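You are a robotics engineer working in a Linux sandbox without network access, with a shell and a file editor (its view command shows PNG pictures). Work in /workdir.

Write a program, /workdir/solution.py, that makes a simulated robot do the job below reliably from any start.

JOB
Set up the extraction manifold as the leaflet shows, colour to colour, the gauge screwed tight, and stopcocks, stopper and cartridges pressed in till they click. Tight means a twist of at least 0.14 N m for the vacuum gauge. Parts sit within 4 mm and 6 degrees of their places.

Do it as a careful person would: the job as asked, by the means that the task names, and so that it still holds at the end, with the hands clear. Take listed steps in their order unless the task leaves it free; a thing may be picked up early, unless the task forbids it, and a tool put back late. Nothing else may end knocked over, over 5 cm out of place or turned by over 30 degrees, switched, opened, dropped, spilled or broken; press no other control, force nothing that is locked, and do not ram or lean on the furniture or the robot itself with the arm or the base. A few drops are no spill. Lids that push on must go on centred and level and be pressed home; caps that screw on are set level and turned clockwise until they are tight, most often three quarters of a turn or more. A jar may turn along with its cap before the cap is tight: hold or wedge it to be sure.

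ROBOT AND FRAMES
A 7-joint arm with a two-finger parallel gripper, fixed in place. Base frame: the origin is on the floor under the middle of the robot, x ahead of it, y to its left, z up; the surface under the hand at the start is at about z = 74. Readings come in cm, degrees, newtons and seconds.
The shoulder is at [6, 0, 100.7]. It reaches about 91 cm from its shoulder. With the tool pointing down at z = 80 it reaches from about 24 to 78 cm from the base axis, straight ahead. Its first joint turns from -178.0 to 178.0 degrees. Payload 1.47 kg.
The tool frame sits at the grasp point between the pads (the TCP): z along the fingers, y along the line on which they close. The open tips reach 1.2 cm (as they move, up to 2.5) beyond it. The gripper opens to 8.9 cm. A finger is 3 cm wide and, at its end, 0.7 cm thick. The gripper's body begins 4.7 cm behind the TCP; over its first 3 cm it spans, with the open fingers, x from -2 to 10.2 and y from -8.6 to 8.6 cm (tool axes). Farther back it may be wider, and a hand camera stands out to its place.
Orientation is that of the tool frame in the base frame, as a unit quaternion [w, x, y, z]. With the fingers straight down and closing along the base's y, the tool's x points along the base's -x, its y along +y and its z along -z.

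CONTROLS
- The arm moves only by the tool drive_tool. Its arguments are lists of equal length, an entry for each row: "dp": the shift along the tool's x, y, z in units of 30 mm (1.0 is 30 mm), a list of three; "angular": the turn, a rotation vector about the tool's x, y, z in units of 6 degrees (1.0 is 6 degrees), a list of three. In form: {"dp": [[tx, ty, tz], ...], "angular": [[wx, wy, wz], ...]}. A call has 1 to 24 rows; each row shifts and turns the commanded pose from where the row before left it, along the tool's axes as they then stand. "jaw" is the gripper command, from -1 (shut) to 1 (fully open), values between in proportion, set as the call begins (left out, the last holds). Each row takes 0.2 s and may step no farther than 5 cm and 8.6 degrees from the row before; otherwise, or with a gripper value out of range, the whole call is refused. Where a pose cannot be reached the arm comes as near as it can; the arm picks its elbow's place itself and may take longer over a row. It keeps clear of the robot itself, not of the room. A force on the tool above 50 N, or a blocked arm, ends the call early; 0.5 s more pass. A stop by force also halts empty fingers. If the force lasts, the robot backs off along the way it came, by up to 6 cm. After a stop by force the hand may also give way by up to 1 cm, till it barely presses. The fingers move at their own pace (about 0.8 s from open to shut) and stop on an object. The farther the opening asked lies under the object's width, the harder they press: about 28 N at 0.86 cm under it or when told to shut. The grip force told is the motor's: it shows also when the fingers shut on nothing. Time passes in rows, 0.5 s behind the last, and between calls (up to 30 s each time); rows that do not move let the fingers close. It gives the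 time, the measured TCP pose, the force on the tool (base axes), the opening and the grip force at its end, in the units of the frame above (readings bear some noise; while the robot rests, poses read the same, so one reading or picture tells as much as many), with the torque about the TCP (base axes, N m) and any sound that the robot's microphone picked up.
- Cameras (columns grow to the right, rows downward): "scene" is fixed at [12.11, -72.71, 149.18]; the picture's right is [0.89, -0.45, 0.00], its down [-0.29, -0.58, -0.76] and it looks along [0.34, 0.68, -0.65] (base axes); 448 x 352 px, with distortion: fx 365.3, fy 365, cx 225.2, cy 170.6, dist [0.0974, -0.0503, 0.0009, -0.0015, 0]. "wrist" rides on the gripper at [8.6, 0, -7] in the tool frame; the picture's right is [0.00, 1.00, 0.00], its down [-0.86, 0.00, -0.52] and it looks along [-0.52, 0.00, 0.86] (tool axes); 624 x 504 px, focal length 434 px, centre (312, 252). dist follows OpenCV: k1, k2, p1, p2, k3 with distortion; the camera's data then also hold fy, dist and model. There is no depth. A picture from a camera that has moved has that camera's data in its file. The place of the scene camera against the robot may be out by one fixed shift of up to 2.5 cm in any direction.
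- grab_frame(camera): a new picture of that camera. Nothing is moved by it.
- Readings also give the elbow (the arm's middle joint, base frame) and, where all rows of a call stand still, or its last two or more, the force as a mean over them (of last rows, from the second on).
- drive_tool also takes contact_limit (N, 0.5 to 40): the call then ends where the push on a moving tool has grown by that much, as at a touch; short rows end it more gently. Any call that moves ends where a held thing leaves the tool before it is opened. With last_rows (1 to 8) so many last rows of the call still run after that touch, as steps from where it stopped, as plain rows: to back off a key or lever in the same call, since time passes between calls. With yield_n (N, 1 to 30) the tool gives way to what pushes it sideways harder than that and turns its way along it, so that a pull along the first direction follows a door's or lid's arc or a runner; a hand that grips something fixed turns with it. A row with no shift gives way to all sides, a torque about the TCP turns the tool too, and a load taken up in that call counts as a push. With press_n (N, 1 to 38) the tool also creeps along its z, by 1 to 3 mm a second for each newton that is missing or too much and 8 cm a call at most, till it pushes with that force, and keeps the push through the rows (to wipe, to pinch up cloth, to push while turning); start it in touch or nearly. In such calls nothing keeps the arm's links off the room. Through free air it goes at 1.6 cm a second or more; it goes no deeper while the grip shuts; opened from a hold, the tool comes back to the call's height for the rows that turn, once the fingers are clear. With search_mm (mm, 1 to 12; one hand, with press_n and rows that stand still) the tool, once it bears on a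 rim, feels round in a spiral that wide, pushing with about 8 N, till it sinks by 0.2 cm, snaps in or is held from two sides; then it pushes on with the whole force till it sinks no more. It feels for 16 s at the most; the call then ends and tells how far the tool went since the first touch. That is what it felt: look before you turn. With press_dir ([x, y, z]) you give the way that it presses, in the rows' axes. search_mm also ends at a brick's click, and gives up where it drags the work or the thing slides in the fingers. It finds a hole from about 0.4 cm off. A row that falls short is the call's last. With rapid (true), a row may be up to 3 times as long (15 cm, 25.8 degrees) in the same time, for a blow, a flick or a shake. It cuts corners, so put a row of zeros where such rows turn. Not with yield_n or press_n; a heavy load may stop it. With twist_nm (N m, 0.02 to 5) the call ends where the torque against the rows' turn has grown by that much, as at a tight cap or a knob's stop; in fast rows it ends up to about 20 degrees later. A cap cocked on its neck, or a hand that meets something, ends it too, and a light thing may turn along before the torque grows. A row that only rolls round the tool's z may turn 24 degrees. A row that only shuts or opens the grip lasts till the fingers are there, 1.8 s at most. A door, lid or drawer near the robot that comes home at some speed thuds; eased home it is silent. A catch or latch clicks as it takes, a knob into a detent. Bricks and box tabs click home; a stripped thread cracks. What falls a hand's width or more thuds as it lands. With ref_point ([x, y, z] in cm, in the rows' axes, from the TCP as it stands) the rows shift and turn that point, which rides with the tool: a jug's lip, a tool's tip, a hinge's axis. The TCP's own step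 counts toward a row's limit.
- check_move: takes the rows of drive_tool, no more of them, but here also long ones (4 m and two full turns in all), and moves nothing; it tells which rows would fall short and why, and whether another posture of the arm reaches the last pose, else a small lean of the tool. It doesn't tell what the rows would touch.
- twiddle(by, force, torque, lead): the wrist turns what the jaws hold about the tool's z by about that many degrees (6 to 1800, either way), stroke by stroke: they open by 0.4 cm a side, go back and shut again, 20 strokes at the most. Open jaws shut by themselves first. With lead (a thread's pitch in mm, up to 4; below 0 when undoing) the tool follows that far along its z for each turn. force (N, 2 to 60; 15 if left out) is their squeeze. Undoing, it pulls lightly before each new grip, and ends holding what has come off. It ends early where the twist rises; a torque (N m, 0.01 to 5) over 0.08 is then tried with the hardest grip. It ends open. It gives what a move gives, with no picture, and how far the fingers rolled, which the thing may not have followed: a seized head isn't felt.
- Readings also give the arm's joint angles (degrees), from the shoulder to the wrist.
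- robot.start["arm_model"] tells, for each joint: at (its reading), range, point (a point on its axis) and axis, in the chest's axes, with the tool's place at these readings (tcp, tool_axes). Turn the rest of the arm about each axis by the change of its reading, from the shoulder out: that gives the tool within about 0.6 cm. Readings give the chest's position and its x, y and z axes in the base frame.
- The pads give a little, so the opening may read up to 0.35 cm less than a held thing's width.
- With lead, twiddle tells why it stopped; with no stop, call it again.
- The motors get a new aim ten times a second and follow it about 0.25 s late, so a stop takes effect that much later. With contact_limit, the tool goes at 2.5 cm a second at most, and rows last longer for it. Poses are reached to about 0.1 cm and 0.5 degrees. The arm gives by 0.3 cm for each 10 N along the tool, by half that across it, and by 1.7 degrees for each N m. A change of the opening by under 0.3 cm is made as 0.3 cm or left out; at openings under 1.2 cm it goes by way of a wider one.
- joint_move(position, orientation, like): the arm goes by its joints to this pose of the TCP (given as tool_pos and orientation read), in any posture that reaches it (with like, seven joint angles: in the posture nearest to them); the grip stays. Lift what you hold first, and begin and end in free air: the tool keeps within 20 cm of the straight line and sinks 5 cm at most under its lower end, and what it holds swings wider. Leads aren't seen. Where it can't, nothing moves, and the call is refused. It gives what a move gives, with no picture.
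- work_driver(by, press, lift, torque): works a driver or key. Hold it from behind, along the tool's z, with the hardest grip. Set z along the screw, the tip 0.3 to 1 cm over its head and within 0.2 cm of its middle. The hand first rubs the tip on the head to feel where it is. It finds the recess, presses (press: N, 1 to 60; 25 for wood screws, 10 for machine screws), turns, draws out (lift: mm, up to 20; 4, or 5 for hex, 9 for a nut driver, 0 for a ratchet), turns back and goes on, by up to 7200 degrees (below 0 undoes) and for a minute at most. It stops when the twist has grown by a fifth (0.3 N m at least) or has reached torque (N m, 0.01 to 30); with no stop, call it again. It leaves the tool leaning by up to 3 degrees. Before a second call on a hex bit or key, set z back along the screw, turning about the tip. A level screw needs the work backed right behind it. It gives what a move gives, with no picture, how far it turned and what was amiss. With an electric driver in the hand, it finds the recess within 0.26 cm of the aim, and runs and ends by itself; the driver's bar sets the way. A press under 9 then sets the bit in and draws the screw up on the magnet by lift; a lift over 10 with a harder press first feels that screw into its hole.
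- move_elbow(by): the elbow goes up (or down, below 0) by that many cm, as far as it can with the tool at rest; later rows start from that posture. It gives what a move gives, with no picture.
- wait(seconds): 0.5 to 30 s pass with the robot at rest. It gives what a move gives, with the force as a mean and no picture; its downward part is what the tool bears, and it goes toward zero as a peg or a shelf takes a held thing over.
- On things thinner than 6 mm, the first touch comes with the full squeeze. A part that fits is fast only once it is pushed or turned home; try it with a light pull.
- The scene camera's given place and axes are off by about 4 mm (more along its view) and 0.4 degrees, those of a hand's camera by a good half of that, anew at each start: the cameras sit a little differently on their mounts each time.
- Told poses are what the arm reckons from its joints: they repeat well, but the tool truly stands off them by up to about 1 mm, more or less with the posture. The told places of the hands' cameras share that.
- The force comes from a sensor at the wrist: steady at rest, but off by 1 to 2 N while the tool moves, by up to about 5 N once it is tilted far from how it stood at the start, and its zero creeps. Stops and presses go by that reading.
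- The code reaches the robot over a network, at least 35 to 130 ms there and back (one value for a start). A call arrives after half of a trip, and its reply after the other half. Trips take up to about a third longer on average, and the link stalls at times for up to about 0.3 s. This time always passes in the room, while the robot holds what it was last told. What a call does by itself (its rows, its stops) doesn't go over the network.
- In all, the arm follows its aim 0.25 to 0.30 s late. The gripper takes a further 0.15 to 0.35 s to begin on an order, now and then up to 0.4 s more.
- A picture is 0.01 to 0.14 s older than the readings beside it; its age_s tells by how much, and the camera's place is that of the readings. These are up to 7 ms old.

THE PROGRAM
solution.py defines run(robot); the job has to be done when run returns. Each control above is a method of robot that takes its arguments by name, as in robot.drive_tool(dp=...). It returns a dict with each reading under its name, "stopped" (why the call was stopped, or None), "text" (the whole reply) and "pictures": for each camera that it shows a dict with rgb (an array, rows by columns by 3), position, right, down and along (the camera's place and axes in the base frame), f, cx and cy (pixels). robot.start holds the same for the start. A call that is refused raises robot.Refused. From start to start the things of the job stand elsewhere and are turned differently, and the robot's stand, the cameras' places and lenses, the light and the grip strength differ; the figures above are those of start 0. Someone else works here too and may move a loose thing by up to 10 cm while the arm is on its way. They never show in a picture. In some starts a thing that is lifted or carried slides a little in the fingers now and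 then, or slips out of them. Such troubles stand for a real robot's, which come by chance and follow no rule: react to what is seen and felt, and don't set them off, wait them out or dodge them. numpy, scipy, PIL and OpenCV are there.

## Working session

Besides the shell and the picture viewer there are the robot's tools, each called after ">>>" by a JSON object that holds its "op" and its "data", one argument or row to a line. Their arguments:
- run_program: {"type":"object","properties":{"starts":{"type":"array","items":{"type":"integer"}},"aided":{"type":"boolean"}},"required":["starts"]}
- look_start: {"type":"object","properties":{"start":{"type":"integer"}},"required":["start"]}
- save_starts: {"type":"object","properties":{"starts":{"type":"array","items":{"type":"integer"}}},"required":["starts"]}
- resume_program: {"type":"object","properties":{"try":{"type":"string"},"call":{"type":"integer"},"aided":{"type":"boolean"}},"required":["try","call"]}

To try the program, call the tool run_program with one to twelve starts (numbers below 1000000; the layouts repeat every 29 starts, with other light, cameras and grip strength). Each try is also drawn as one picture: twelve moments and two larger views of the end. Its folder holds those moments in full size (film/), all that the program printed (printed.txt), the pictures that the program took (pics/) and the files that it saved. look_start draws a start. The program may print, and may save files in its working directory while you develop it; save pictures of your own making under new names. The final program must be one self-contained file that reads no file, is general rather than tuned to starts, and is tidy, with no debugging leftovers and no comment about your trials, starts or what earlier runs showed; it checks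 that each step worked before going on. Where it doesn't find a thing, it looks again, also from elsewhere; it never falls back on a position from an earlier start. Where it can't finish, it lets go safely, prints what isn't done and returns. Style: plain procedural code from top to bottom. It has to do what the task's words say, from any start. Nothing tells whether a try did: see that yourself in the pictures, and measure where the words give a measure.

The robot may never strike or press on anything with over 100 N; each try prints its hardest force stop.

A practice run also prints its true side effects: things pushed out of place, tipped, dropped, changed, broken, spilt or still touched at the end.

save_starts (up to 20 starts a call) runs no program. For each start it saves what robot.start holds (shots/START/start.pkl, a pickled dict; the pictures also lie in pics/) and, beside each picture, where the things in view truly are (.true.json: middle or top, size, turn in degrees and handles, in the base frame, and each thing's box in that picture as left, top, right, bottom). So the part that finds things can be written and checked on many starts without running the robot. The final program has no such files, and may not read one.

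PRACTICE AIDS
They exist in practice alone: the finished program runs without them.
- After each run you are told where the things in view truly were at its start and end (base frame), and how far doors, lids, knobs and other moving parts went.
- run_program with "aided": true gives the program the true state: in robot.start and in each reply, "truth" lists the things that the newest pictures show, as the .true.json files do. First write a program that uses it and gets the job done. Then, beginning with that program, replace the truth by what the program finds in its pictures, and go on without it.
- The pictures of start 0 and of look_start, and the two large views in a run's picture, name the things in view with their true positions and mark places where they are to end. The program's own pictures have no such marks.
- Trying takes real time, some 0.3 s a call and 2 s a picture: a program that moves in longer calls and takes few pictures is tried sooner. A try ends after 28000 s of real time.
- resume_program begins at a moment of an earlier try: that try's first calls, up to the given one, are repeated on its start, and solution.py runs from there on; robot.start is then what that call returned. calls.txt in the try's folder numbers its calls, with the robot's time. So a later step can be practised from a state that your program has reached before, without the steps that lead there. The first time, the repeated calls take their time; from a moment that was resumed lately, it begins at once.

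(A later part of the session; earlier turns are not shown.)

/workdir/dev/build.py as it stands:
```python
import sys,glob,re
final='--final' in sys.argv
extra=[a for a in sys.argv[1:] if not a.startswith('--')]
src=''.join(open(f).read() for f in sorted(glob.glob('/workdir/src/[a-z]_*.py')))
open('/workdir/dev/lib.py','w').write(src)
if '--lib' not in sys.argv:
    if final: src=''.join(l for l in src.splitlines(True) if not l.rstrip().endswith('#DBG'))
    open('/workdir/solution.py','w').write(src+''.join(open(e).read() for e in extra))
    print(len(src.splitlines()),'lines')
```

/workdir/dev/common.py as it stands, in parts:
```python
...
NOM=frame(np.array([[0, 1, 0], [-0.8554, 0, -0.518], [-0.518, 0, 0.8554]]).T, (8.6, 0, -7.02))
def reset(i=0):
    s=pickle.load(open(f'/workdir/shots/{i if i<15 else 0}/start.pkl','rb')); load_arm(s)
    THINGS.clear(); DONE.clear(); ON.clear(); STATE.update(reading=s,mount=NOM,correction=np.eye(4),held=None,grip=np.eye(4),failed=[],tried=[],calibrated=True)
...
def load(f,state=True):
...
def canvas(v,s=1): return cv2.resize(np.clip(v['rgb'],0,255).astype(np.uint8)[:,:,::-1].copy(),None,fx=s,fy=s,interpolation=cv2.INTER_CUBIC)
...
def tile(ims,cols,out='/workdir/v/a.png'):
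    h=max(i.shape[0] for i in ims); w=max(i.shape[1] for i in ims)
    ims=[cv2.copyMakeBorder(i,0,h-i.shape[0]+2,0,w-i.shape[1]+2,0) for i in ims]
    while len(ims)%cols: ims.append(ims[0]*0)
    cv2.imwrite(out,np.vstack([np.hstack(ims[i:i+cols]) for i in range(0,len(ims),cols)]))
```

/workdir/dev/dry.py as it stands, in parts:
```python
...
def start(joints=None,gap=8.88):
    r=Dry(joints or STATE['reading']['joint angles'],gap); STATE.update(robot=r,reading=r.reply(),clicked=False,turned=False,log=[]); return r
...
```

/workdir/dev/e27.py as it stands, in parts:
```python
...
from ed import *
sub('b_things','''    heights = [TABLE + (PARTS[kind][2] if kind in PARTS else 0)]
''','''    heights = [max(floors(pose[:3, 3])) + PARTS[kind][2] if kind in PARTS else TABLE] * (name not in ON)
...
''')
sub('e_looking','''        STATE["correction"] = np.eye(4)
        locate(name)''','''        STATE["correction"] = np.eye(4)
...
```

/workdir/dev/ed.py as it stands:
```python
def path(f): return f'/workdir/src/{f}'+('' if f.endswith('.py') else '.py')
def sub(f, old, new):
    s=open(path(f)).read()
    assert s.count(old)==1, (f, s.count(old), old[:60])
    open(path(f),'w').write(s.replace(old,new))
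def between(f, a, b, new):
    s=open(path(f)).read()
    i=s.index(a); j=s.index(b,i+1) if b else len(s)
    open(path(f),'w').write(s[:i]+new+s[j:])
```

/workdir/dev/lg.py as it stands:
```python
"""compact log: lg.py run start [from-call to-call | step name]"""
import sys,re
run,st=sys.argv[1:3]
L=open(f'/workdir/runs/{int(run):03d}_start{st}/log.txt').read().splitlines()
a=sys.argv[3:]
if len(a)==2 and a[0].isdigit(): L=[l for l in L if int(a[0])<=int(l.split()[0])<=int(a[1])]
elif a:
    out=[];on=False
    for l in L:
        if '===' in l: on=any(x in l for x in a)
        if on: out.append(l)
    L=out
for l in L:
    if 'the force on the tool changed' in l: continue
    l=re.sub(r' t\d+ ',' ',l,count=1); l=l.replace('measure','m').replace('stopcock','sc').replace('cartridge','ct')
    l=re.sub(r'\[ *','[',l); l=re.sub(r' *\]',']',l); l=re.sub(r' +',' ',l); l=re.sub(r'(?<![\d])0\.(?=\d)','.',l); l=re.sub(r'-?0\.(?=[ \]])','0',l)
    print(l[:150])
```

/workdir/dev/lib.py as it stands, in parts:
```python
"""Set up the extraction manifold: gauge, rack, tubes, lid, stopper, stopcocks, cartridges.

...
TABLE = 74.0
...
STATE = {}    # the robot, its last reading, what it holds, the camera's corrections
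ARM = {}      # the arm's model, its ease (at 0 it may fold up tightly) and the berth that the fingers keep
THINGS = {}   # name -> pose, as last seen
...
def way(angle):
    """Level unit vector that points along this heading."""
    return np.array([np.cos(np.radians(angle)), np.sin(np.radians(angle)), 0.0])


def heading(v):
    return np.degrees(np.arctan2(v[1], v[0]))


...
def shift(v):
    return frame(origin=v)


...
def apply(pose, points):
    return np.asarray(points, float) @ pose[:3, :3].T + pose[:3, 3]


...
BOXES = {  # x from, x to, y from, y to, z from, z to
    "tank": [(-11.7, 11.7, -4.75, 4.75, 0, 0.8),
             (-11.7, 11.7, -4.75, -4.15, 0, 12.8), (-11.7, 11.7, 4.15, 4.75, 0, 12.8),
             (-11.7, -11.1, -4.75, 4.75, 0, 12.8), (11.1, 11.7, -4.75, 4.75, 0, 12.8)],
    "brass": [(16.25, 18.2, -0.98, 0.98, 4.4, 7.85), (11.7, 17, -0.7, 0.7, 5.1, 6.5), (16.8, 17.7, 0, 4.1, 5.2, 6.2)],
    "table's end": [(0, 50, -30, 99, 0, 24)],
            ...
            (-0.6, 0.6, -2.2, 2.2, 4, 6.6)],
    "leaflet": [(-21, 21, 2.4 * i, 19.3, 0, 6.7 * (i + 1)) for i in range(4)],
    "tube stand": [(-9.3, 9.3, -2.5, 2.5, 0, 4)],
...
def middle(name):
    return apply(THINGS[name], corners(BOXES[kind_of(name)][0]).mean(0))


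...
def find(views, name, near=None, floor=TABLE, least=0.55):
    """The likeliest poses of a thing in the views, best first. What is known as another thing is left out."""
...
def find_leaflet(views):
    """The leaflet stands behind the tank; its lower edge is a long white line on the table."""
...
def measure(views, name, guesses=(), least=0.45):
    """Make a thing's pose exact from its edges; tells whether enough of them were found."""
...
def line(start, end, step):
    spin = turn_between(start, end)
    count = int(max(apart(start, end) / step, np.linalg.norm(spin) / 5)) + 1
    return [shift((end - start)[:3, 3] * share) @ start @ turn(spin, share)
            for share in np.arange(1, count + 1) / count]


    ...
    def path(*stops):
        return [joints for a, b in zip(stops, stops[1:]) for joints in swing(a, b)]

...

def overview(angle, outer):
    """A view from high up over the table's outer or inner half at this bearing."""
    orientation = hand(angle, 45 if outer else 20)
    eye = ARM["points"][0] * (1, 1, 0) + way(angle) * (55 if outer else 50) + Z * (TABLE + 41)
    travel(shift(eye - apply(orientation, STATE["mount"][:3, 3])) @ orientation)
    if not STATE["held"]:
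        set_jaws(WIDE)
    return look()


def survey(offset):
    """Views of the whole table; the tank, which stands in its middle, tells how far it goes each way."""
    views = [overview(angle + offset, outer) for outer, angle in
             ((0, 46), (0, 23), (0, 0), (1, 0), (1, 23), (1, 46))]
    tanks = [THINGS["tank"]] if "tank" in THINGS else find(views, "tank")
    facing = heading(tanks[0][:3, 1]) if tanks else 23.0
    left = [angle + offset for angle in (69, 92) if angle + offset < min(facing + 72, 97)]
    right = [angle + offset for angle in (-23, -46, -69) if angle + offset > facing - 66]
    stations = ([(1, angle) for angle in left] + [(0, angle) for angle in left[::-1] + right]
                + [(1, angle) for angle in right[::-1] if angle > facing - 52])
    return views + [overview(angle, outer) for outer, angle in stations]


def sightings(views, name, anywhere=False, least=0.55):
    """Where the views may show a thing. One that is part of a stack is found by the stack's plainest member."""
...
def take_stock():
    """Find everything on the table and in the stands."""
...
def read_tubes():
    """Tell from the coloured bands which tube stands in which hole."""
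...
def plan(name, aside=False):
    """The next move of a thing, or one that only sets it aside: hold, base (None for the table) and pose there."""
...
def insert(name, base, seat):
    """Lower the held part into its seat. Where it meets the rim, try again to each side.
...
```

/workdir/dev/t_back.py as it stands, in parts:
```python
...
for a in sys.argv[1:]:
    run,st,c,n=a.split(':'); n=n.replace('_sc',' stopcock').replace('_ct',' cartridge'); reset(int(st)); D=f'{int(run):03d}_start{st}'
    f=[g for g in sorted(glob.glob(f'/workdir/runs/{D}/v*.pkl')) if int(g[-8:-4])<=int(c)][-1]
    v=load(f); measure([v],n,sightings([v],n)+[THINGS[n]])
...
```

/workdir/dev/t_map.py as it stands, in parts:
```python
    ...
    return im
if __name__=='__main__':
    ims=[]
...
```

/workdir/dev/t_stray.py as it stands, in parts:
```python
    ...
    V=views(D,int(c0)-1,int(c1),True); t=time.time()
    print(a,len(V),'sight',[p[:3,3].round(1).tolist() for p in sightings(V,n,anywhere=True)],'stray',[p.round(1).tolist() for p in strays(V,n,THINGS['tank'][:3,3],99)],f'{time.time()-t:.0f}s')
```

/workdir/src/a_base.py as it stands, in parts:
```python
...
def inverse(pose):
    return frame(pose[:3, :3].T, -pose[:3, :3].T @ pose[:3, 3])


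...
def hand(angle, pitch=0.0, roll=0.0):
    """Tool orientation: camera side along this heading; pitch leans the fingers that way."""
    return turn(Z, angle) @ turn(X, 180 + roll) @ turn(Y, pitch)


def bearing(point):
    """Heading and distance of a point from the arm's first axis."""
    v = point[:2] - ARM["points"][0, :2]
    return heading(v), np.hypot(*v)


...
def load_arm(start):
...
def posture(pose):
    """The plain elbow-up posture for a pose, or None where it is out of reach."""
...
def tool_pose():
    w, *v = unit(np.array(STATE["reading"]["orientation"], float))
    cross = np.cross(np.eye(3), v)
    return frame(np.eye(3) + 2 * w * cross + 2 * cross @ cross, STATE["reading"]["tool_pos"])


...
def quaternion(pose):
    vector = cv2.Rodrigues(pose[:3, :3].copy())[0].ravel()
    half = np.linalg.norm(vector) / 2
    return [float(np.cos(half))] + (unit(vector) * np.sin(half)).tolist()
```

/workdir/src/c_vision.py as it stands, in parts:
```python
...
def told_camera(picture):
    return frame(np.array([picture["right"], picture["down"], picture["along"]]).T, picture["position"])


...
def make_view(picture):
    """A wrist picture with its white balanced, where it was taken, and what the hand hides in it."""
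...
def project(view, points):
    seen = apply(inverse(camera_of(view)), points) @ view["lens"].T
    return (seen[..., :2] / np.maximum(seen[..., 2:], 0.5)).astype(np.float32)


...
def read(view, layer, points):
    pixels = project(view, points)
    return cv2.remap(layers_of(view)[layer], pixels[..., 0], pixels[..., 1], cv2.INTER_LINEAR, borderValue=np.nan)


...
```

```bash
cd /workdir; ls runs/039_start150/pics | head -100 | tr '\n' ' '; ls runs/039_start147/film; ls runs/039_start147 runs/039_start141; ls runs/039_start141/pics | wc -l; ls -d runs/*_start5 runs/*_start34 runs/*_start121
```

```text
000_scene.json 000_scene.png 000_wrist.json 000_wrist.png 003_wrist.json 003_wrist.png 007_wrist.json 007_wrist.png 010_wrist.json 010_wrist.png 014_wrist.json 014_wrist.png 017_wrist.json 017_wrist.png 021_wrist.json 021_wrist.png 024_wrist.json 024_wrist.png 028_wrist.json 028_wrist.png 033_wrist.json 033_wrist.png 036_wrist.json 036_wrist.png 040_wrist.json 040_wrist.png 043_wrist.json 043_wrist.png 047_wrist.json 047_wrist.png 051_wrist.json 051_wrist.png 054_wrist.json 054_wrist.png 058_wrist.json 058_wrist.png 062_wrist.json 062_wrist.png 065_wrist.json 065_wrist.png 069_wrist.json 069_wrist.png 075_wrist.json 075_wrist.png 078_wrist.json 078_wrist.png 082_wrist.json 082_wrist.png 085_wrist.json 085_wrist.png 089_wrist.json 089_wrist.png 092_wrist.json 092_wrist.png 097_wrist.json 097_wrist.png 100_wrist.json 100_wrist.png 104_wrist.json 104_wrist.png 107_wrist.json 107_wrist.png 111_wrist.json 111_wrist.png 116_wrist.json 116_wrist.png 119_wrist.json 119_wrist.png 122_wrist.json 122_wrist.png 126_wrist.json 126_wrist.png 129_wrist.json 129_wrist.png 132_wrist.json 132_wrist.png 136_wrist.json 136_wrist.png 139_wrist.json 139_wrist.png 144_wrist.json 144_wrist.png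 147_wrist.json 147_wrist.png 151_wrist.json 151_wrist.png 155_wrist.json 155_wrist.png 00_0s.png
01_38s.png
02_91s.png
03_211s.png
04_297s.png
05_472s.png
06_652s.png
07_1002s.png
08_1172s.png
09_1372s.png
10_1690s.png
11_1936s.png
runs/039_start141:
calls.txt
film
film.png
pics
printed.txt
solution.py

runs/039_start147:
calls.txt
film
film.png
pics
printed.txt
solution.py
442
runs/012_start5
runs/017_start5
runs/021_start5
runs/024_start34
runs/028_start121
runs/031_start121
runs/033_start121
```

View /workdir/runs/039_start147/film.png

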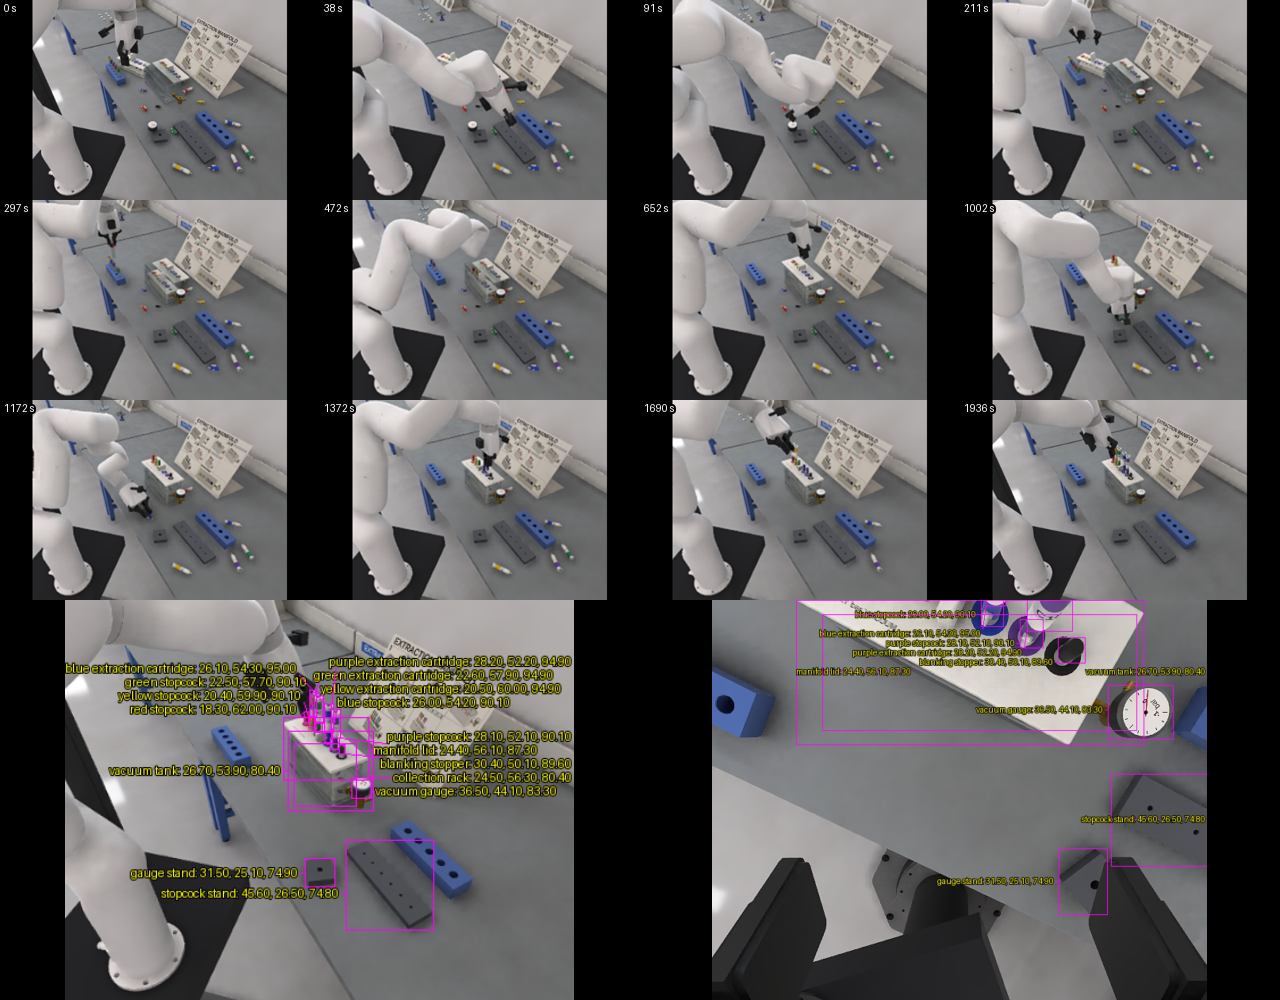

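```bash
cd /workdir/dev; cat > t_raw.py <<'E'
"""views from a final-build run (no pickles)"""
from common import *
def raw_view(f,gap=8.88):
    j=json.load(open(f)); p=dict(j); p['rgb']=cv2.imread(f[:-4]+'png')[:,:,::-1]
    cam=told_camera(p); STATE['mount']=NOM
    tool=cam@inverse(NOM)
    STATE['reading']=dict(orientation=quaternion(tool),tool_pos=tool[:3,3].tolist(),finger_gap=gap)
    v=make_view(p); v['name']=f[-14:-11]; return v
if __name__=='__main__':
    reset(5); ims=[]
    fs=sorted(glob.glob('/workdir/runs/039_start150/pics/*wrist.json'))
    print(open(fs[1]).read()[:500])
    for f in fs[1:]:
        v=raw_view(f); px=project(v,np.array([[75,52.3,78.]]))[0]
        if 0<px[0]<624 and 0<px[1]<504:
            im=canvas(v,.7); cv2.putText(im,v['name'],(3,12),0,.45,(0,0,255),1); ims.append(im)
    fs=sorted(glob.glob('/workdir/runs/039_start147/pics/*wrist.png'),key=lambda f:int(os.path.basename(f).split('_')[0]))
    ims=ims[:7]+[cv2.resize(cv2.imread(f),None,fx=.7,fy=.7) for f in (fs[-2],fs[-5])]
    tile(ims,3)
E
python t_raw.py
```

```text
{"position": [40.71, 35.81, 114.96], "right": [0.7224, -0.6915, 0.0009], "down": [-0.6786, -0.7087, 0.1931], "along": [-0.1329, -0.1401, -0.9812], "f": 434.1, "cx": 312.0, "cy": 252.0, "age_s": 0.035}
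```

View /workdir/v/a.png

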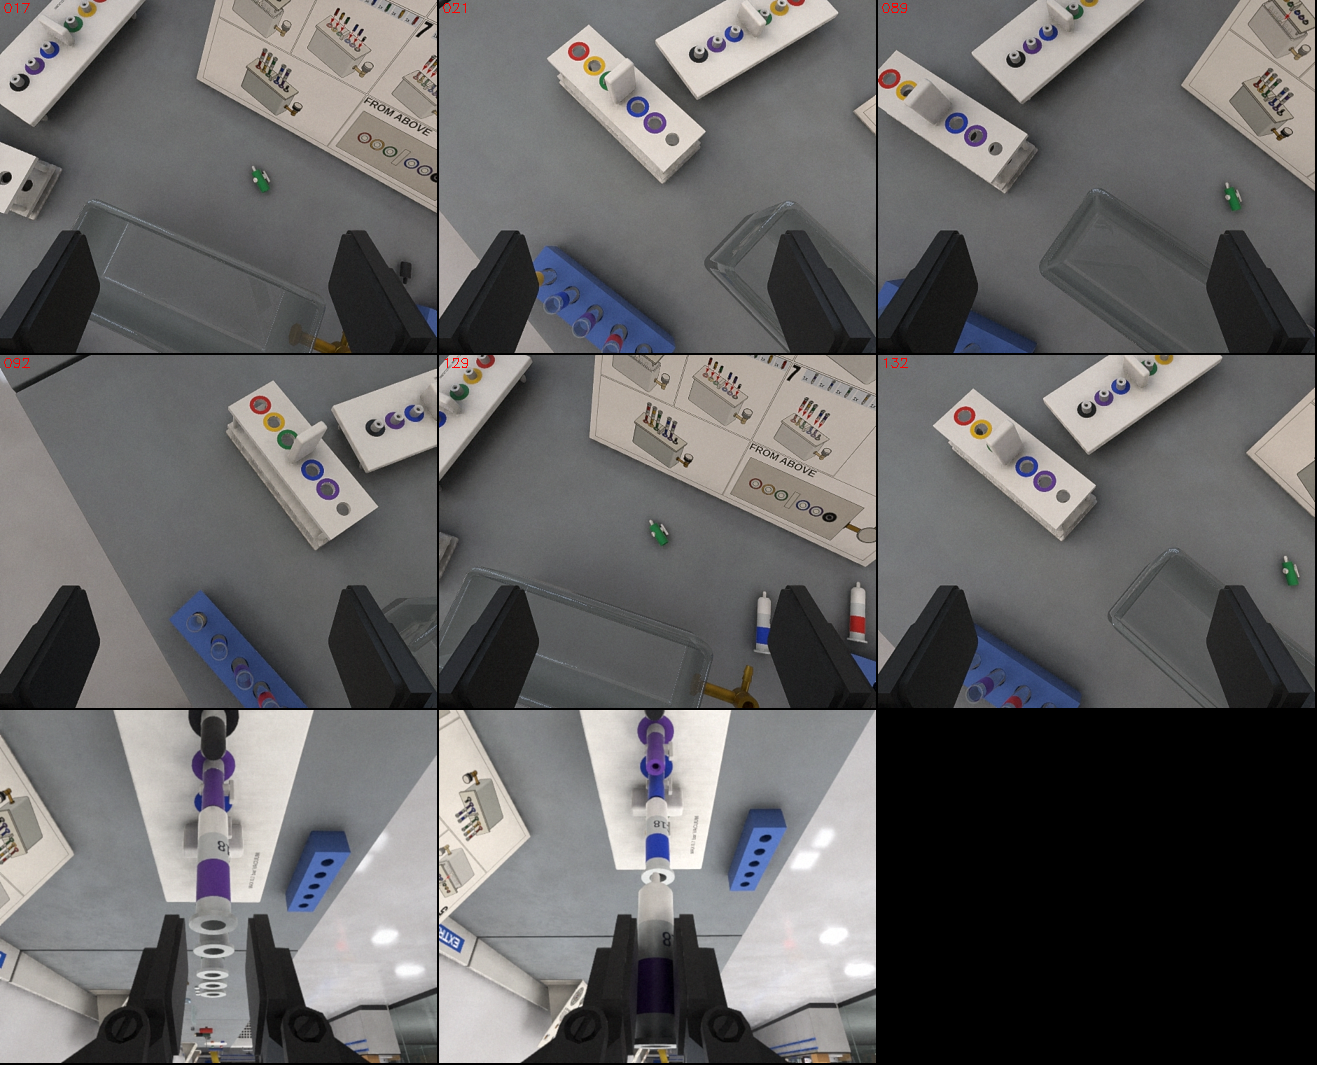

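```bash
cd /workdir/dev; ls -d ../runs/*_start25 ../runs/*_start54; for r in 38 27; do python lg.py $r 25 "blue cartridge" | grep -E "plan|TROUBLE|push|m blue" | head -5 | cut -c1-140; done; cat > t_141.py <<'E'
from t_raw import *
fs=sorted(glob.glob('/workdir/runs/039_start141/pics/*wrist.json'),key=lambda f:int(os.path.basename(f).split('_')[0]))
reset(25); ims=[]
for f in fs[-75:]:
    j=json.load(open(f)); 
    v=raw_view(f); px=project(v,np.array([[68.3,17.7,75.]]))[0]
    if 200<px[0]<424 and 100<px[1]<350 and j['position'][2]<105:
        im=canvas(v,.7); cv2.putText(im,os.path.basename(f),(3,12),0,.45,(0,0,255),1); ims.append(im)
print(len(ims)); tile(ims[:1]+ims[-5:],3)
E
python t_141.py
```

```text
../runs/027_start25
../runs/038_start25
1574 m blue ct 1.00 d[-.27 -.12 0] r[.1 0 -1.9] at [72. 17.52 75.05]
1574 m blue ct 1.00 d[.01 .14 0] r[0 0 .7] at [72. 17.52 75.05]
1574 plan blue ct -> None cost 22.2 ease 1 berth .15 hold 7.8 w2.5 pitch 10 head -15 seat [54.7 43.9 75.] -51
1579 m blue ct .88 d[0 -.02 -.01] r[0 0 0] at [72.01 17.54 75.04]
1591 TROUBLE blue ct: the blue ct slipped out of the fingers
1209 m blue ct 1.00 d[-.26 .03 .01] r[-3.7 0 -3.] at [72.02 17.52 75.06]
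1209 m blue ct 1.00 d[0 -.09 .01] r[2.5 0 2.] at [72.02 17.52 75.06]
1209 plan blue ct -> None cost 22.4 ease 1 berth .15 hold 9.3 w2.5 pitch 0 head -15 seat [51.5 46.7 75.1] -47
1214 m blue ct .94 d[-.03 .01 -.03] r[0 0 -.1] at [72.05 17.51 75.02]
1229 m blue ct .85 d[.12 .46 -.03] r[-4.9 0 -14.2] at [51.92 46.95 75.02]
9ls: cannot access '../runs/*_start54': No such file or directory
```

View /workdir/v/a.png

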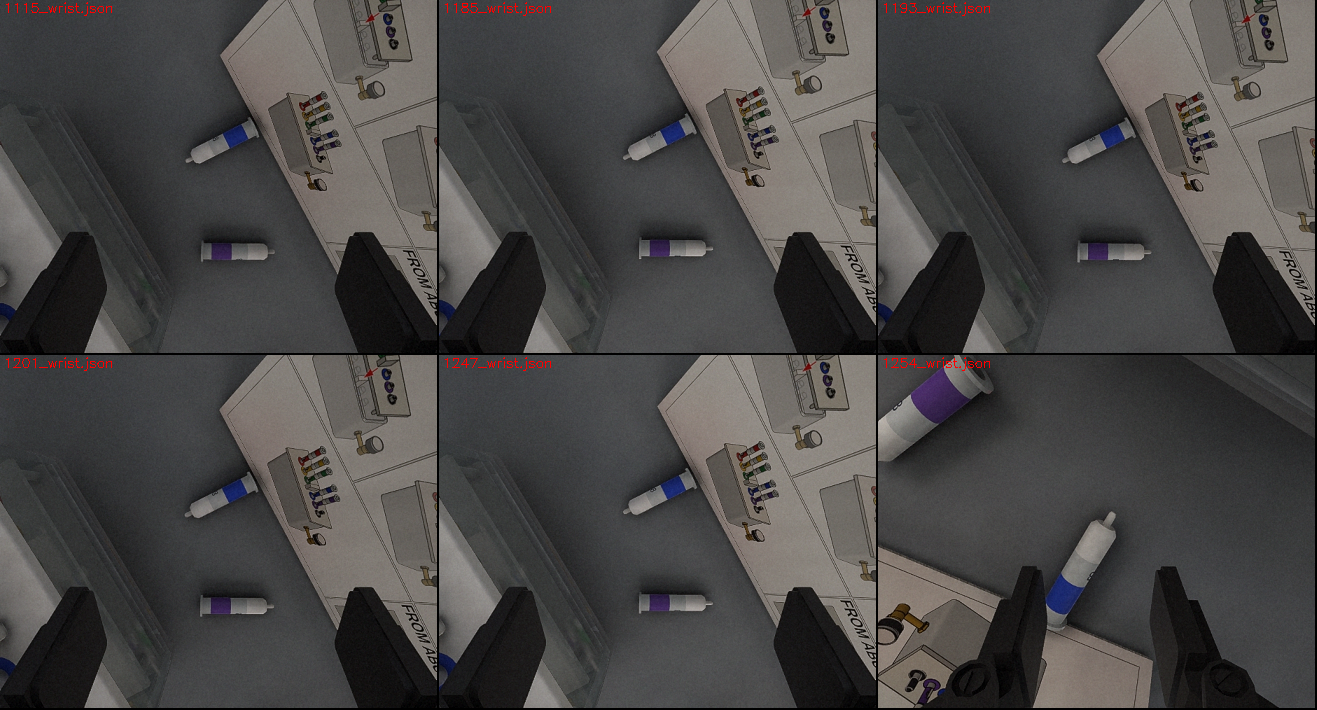

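```bash
cd /workdir/dev; cat > t_lane.py <<'E'
from common import *
import lib
a,steps=sys.argv[1],int(sys.argv[2])
run,st,c,n=a.split(':'); n=n.replace('_sc',' stopcock').replace('_ct',' cartridge'); reset(int(st)); D=f'{int(run):03d}_start{st}'
f=[g for g in sorted(glob.glob(f'/workdir/runs/{D}/v*.pkl')) if int(g[-8:-4])<=int(c)][-1]
v=load(f); measure([v],n,sightings([v],n)+[THINGS[n]]); STATE.update(failed=[],tried=[])
BOXES['leaflet']=[(-21,21,9.6*i/steps,19.3,0,26.8*(i+1)/steps) for i in range(steps)]
L=THINGS['leaflet']; print(a,steps,'leaflet',L[:3,3].round(2),round(heading(L[:3,0]),1),'part',apply(inverse(L),middle(n)).round(1))
for d in (0,-0.4,-0.8,-1.2):
    THINGS['leaflet']=L@shift(Y*d); t=time.time(); STATE['log']=['']; mv=plan(n); print('  ',d,STATE['log'][-1].split('->')[-1][:75] if mv else None,f'{time.time()-t:.0f}s',flush=True)
E
(python t_lane.py 38:25:1574:blue_ct 4 > /tmp/a1 &  python t_lane.py 38:25:1574:blue_ct 12 > /tmp/a2; wait); cat /tmp/a1 /tmp/a2; cat > t_leaf.py <<'E'
from t_raw import *
reset(25)
fs=sorted(glob.glob('/workdir/runs/039_start141/pics/*wrist.json'),key=lambda f:int(os.path.basename(f).split('_')[0]))
vs=[raw_view(f) for f in fs[1:13]]
THINGS['tank']=find(vs,'tank')[0]; L=find_leaflet(vs)[0]; print(L[:3,3].round(2),heading(L[:3,0]))
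E
python t_leaf.py; grep -h -o "leaflet middle[^;]*" ../shots/*/pics/*.true.json 2>/dev/null | head -2
```

```text
38:25:1574:blue_ct 12 leaflet [72.93  5.32 74.  ] -91.3 part [-12.2  -4.9   0.9]
   0  None cost 20.6 ease 1 berth 0.15 hold 6.0 w2.5 pitch 0 head -15 seat [ 56. 5s
   -0.4  None cost 21.4 ease 1 berth 0.15 hold 7.0 w2.5 pitch 0 head -15 seat [ 53. 9s
   -0.8  None cost 21.5 ease 1 berth 0.15 hold 7.0 w2.5 pitch 10 head -15 seat [54. 8s
   -1.2  None cost 22.0 ease 1 berth 0.15 hold 7.5 w2.5 pitch 10 head -15 seat [54. 8s
[72.34  3.96 74.  ] -89.69795092045348
  File "/workdir/dev/t_lane.py", line 1, in <module>
    from common import *
  File "/workdir/dev/common.py", line 6, in <module>
    NOM=frame(np.array([[0, 1, 0], [-0.8554, 0, -0.518], [-0.518, 0, 0.8554]]).T, (8.6, 0, -7.02))
        ^^^^^
NameError: name 'frame' is not defined
```

```bash
cd /workdir/dev; (python t_lane.py 38:25:1574:blue_ct 4 > /tmp/a1 & sleep 3; python t_lane.py 30:128:1000:blue_ct 12 > /dev/null 2>&1 ; python t_lane.py 28:124:1060:blue_ct 12 > /tmp/a2; wait); cat /tmp/a1 /tmp/a2; cat > t_leaf2.py <<'E'
from common import *
# draw the leaflet's sloping face on survey views
ims=[]
for D,st in (('038_start25',25),('038_start124',124)):
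    reset(st); f=sorted(glob.glob(f'/workdir/runs/{D}/v*.pkl')); load(f[40]); L=THINGS['leaflet']
    best=[]
    for g in f[:14]:
        v=load(g,False); p=project(v,apply(L,[(-21,0,0),(-21,3.6,10),(21,0,0),(21,3.6,10)]))
        ok=((p>0)&(p<(624,504))).all(1)
        if ok[:2].all() or ok[2:].all():
            im=canvas(v,1)
            for x in (-21,21):
                q=project(v,apply(L,[(x,0,0),(x,9.6,26.8)])).astype(int); cv2.line(im,tuple(map(int,q[0])),tuple(map(int,q[1])),(0,0,255),1)
            q=project(v,apply(L,[(-21,0,0),(21,0,0)])).astype(int); cv2.line(im,tuple(map(int,q[0])),tuple(map(int,q[1])),(0,0,255),1)
            best.append(im)
    ims+=best[:2]
tile(ims,2)
E
python t_leaf2.py
```

```text
38:25:1574:blue_ct 4 leaflet [72.93  5.32 74.  ] -91.3 part [-12.2  -4.9   0.9]
   0  None cost 22.2 ease 1 berth 0.15 hold 7.8 w2.5 pitch 10 head -15 seat [54. 9s
   -0.4  None cost 23.4 ease 1 berth 0.15 hold 9.3 w2.5 pitch 0 head -15 seat [54.7 6s
   -0.8  None cost 23.4 ease 1 berth 0.15 hold 9.3 w2.5 pitch 0 head -15 seat [54.7 6s
   -1.2 None 9s
28:124:1060:blue_ct 12 leaflet [49.87 63.5  74.  ] -41.6 part [30.   6.2  0.9]
   0  None cost 23.1 ease 1 berth 0.15 hold 8.1 w7.4 pitch 55 head -90 seat [19. 19s
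   -0.4  None cost 23.2 ease 1 berth 0.15 hold 8.2 w7.4 pitch 55 head -90 seat [19. 18s
   -0.8  None cost 23.3 ease 1 berth 0.15 hold 8.2 w7.4 pitch 55 head -90 seat [19. 18s
   -1.2  None cost 23.3 ease 1 berth 0.15 hold 8.3 w7.4 pitch 55 head -90 seat [19. 20s
```

View /workdir/v/a.png

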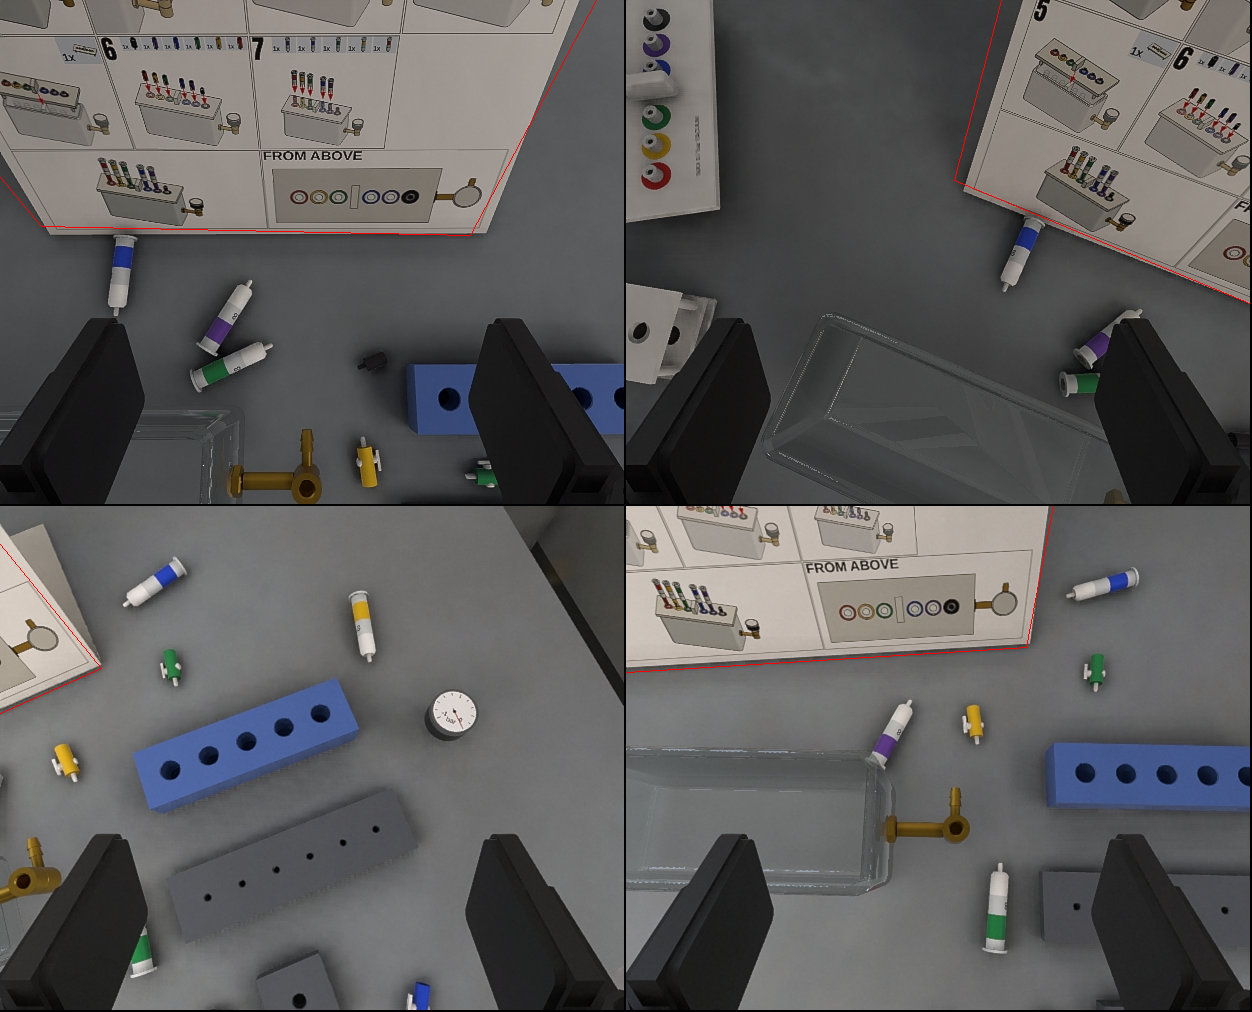

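```bash
cd /workdir; python - <<'E'
import sys; sys.path.insert(0,'dev')
from ed import *
sub('b_things','[(-21, 21, 2.4 * i, 19.3, 0, 6.7 * (i + 1)) for i in range(4)]','[(-21, 21, 1.2 * i, 19.3, 0, 3.35 * (i + 1)) for i in range(8)]')
sub('e_looking','''def overview(angle, outer):
    """A view from high up over the table's outer or inner half at this bearing."""
    orientation = hand(angle, 45 if outer else 20)
''','''def overview(angle, outer, farther=0):
    """A view from high up over the table's outer or inner half at this bearing, the outer one tilted farther out."""
    orientation = hand(angle, 45 + farther if outer else 20)
''')
sub('e_looking','''    """Views of the whole table; the tank, which stands in its middle, tells how far it goes each way."""
    views = [overview(angle + offset, outer) for outer, angle in
''','''    """Views of the whole table, turned aside and outward by an offset. The tank tells how far it goes each way."""
    views = [overview(angle + offset, outer, abs(offset)) for outer, angle in
''')
sub('e_looking','return views + [overview(angle, outer) for outer, angle in stations]','return views + [overview(angle, outer, abs(offset)) for outer, angle in stations]')
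E
cd dev; python t_lane.py 38:25:1574:blue_ct 8; cat > t_ov.py <<'E'
from common import *
reset(5)
for ease in (1,0):
  ARM['ease']=ease
  for far in (5,11):
    out=[]
    for angle in range(-60,100,15):
        o=hand(angle,45+far); eye=ARM["points"][0]*(1,1,0)+way(angle)*55+Z*(TABLE+41); j=posture(shift(eye-apply(o,STATE["mount"][:3,3]))@o)
        out.append(j is not None)
    print(ease,far,all(out),np.degrees(j).round())
# where the lids lie in all layouts
for f in sorted(glob.glob('/workdir/runs/0[23]*_start*/v0*.pkl')): pass
E
python t_ov.py
cat > /tmp/survey_only.py <<'E'


def run(robot):
    STATE.update(robot=robot, reading=robot.start, held=None, clicked=False, turned=False, correction=np.eye(4), calibrated=False)
    STATE["mount"] = inverse(tool_pose()) @ told_camera(robot.start["pictures"]["wrist"])
    load_arm(robot.start)
    take_stock()
    read_tubes()
    print("lid", THINGS["lid"][:3, 3].round(1), round(heading(THINGS["lid"][:3, 0])), "leaflet" in THINGS)
E
cd ..; python dev/build.py /tmp/survey_only.py
```

```text
38:25:1574:blue_ct 8 leaflet [72.93  5.32 74.  ] -91.3 part [-12.2  -4.9   0.9]
   0  None cost 20.4 ease 1 berth 0.15 hold 6.0 w2.5 pitch 0 head -15 seat [ 53. 8s
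   -0.4  None cost 21.3 ease 1 berth 0.15 hold 6.9 w2.5 pitch 0 head -15 seat [ 53. 8s
   -0.8  None cost 22.0 ease 1 berth 0.15 hold 7.7 w2.5 pitch 0 head -15 seat [ 53. 8s
   -1.2  None cost 23.7 ease 1 berth 0.15 hold 9.3 w2.5 pitch 0 head -15 seat [ 53. 8s
1 5 True [ 90. -10.   0. 141.   0.  -1.  -0.]
1 11 True [ 90.  -7.   0. 142.  -0. -12.   0.]
0 5 True [ 90. -10.   0. 141.   0.  -1.  -0.]
0 11 True [ 90.  -7.   0. 142.  -0. -12.   0.]
2128 lines
```

>>> {"op": "run_program", "data": {
  "starts": [150,179]
}}

```text
start 150: the program ran to its end; ended at 85 s after 67 calls; force stops 0; side effects: none; picture: runs/040_start150/film.png
truly, at the start (base frame, cm): collection rack middle [54.6, 55.8, 79.6], turned -89.0 degrees; manifold lid middle [75.0, 52.3, 77.3], turned 169.0 degrees; red collection tube middle [35.2, 35.8, 79.5], turned -80.0 degrees; yellow collection tube middle [33.4, 45.8, 79.5], turned -80.0 degrees; green collection tube middle [35.8, 32.4, 79.5], turned -80.0 degrees; blue collection tube middle [34.0, 42.5, 79.5], turned -80.0 degrees; purple collection tube middle [34.6, 39.1, 79.5], turned -80.0 degrees; red stopcock middle [40.1, 6.3, 74.7], turned -44.0 degrees; red extraction cartridge middle [65.6, -7.7, 74.9], turned 6.0 degrees; yellow stopcock middle [33.3, -21.4, 74.5], turned -33.0 degrees; yellow extraction cartridge middle [44.8, -27.3, 75.4], turned -63.0 degrees; green stopcock middle [67.8, 19.5, 74.5], turned -41.0 degrees; green extraction cartridge middle [65.3, -16.6, 74.9], turned -108.0 degrees; blue stopcock middle [42.2, -0.4, 74.5], turned -109.0 degrees; blue extraction cartridge middle [60.7, 3.4, 74.9], turned 10.0 degrees; purple stopcock middle [38.5, -20.0, 74.5], turned -50.0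 degrees
truly, at the end (base frame, cm): collection rack middle [54.6, 55.8, 79.6], turned -89.0 degrees; manifold lid middle [75.0, 52.3, 77.3], turned 169.0 degrees; red collection tube middle [35.2, 35.8, 79.5], turned -80.0 degrees; yellow collection tube middle [33.4, 45.8, 79.5], turned -80.0 degrees; green collection tube middle [35.8, 32.4, 79.5], turned -80.0 degrees; blue collection tube middle [34.0, 42.5, 79.5], turned -80.0 degrees; purple collection tube middle [34.6, 39.1, 79.5], turned -80.0 degrees; red stopcock middle [40.1, 6.3, 74.7], turned -44.0 degrees; red extraction cartridge middle [65.6, -7.7, 74.9], turned 6.0 degrees; yellow stopcock middle [33.3, -21.4, 74.5], turned -33.0 degrees; yellow extraction cartridge middle [44.8, -27.3, 75.4], turned -63.0 degrees; green stopcock middle [67.8, 19.5, 74.5], turned -41.0 degrees; green extraction cartridge middle [65.3, -16.6, 74.9], turned -108.0 degrees; blue stopcock middle [42.2, -0.4, 74.5], turned -109.0 degrees; blue extraction cartridge middle [60.7, 3.4, 74.9], turned 10.0 degrees; purple stopcock middle [38.5, -20.0, 74.5], turned -50.0 degrees
lid [75.3 52.7 74. ] 168 True

start 179: the program ran to its end; ended at 85 s after 67 calls; force stops 0; side effects: none; picture: runs/040_start179/film.png
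truly, at the start (base frame, cm): collection rack middle [54.6, 55.8, 79.6], turned -89.0 degrees; manifold lid middle [75.0, 52.3, 77.3], turned 169.0 degrees; red collection tube middle [35.2, 35.8, 79.5], turned -80.0 degrees; yellow collection tube middle [33.4, 45.8, 79.5], turned -80.0 degrees; green collection tube middle [35.8, 32.4, 79.5], turned -80.0 degrees; blue collection tube middle [34.0, 42.5, 79.5], turned -80.0 degrees; purple collection tube middle [34.6, 39.1, 79.5], turned -80.0 degrees; red stopcock middle [40.1, 6.3, 74.7], turned -44.0 degrees; red extraction cartridge middle [65.6, -7.7, 74.9], turned 6.0 degrees; yellow stopcock middle [33.3, -21.4, 74.5], turned -33.0 degrees; yellow extraction cartridge middle [44.8, -27.3, 75.4], turned -63.0 degrees; green stopcock middle [67.8, 19.5, 74.5], turned -41.0 degrees; green extraction cartridge middle [65.3, -16.6, 74.9], turned -108.0 degrees; blue stopcock middle [42.2, -0.4, 74.5], turned -109.0 degrees; blue extraction cartridge middle [60.7, 3.4, 74.9], turned 10.0 degrees; purple stopcock middle [38.5, -20.0, 74.5], turned -50.0 degrees
truly, at the end (base frame, cm): collection rack middle [54.6, 55.8, 79.6], turned -89.0 degrees; manifold lid middle [75.0, 52.3, 77.3], turned 169.0 degrees; red collection tube middle [35.2, 35.8, 79.5], turned -80.0 degrees; yellow collection tube middle [33.4, 45.8, 79.5], turned -80.0 degrees; green collection tube middle [35.8, 32.4, 79.5], turned -80.0 degrees; blue collection tube middle [34.0, 42.5, 79.5], turned -80.0 degrees; purple collection tube middle [34.6, 39.1, 79.5], turned -80.0 degrees; red stopcock middle [40.1, 6.3, 74.7], turned -44.0 degrees; red extraction cartridge middle [65.6, -7.7, 74.9], turned 6.0 degrees; yellow stopcock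 middle [33.3, -21.4, 74.5], turned -33.0 degrees; yellow extraction cartridge middle [44.8, -27.3, 75.4], turned -63.0 degrees; green stopcock middle [67.8, 19.5, 74.5], turned -41.0 degrees; green extraction cartridge middle [65.3, -16.6, 74.9], turned -108.0 degrees; blue stopcock middle [42.2, -0.4, 74.5], turned -109.0 degrees; blue extraction cartridge middle [60.7, 3.4, 74.9], turned 10.0 degrees; purple stopcock middle [38.5, -20.0, 74.5], turned -50.0 degrees
lid [75.6 52.4 74. ] 169 True
```

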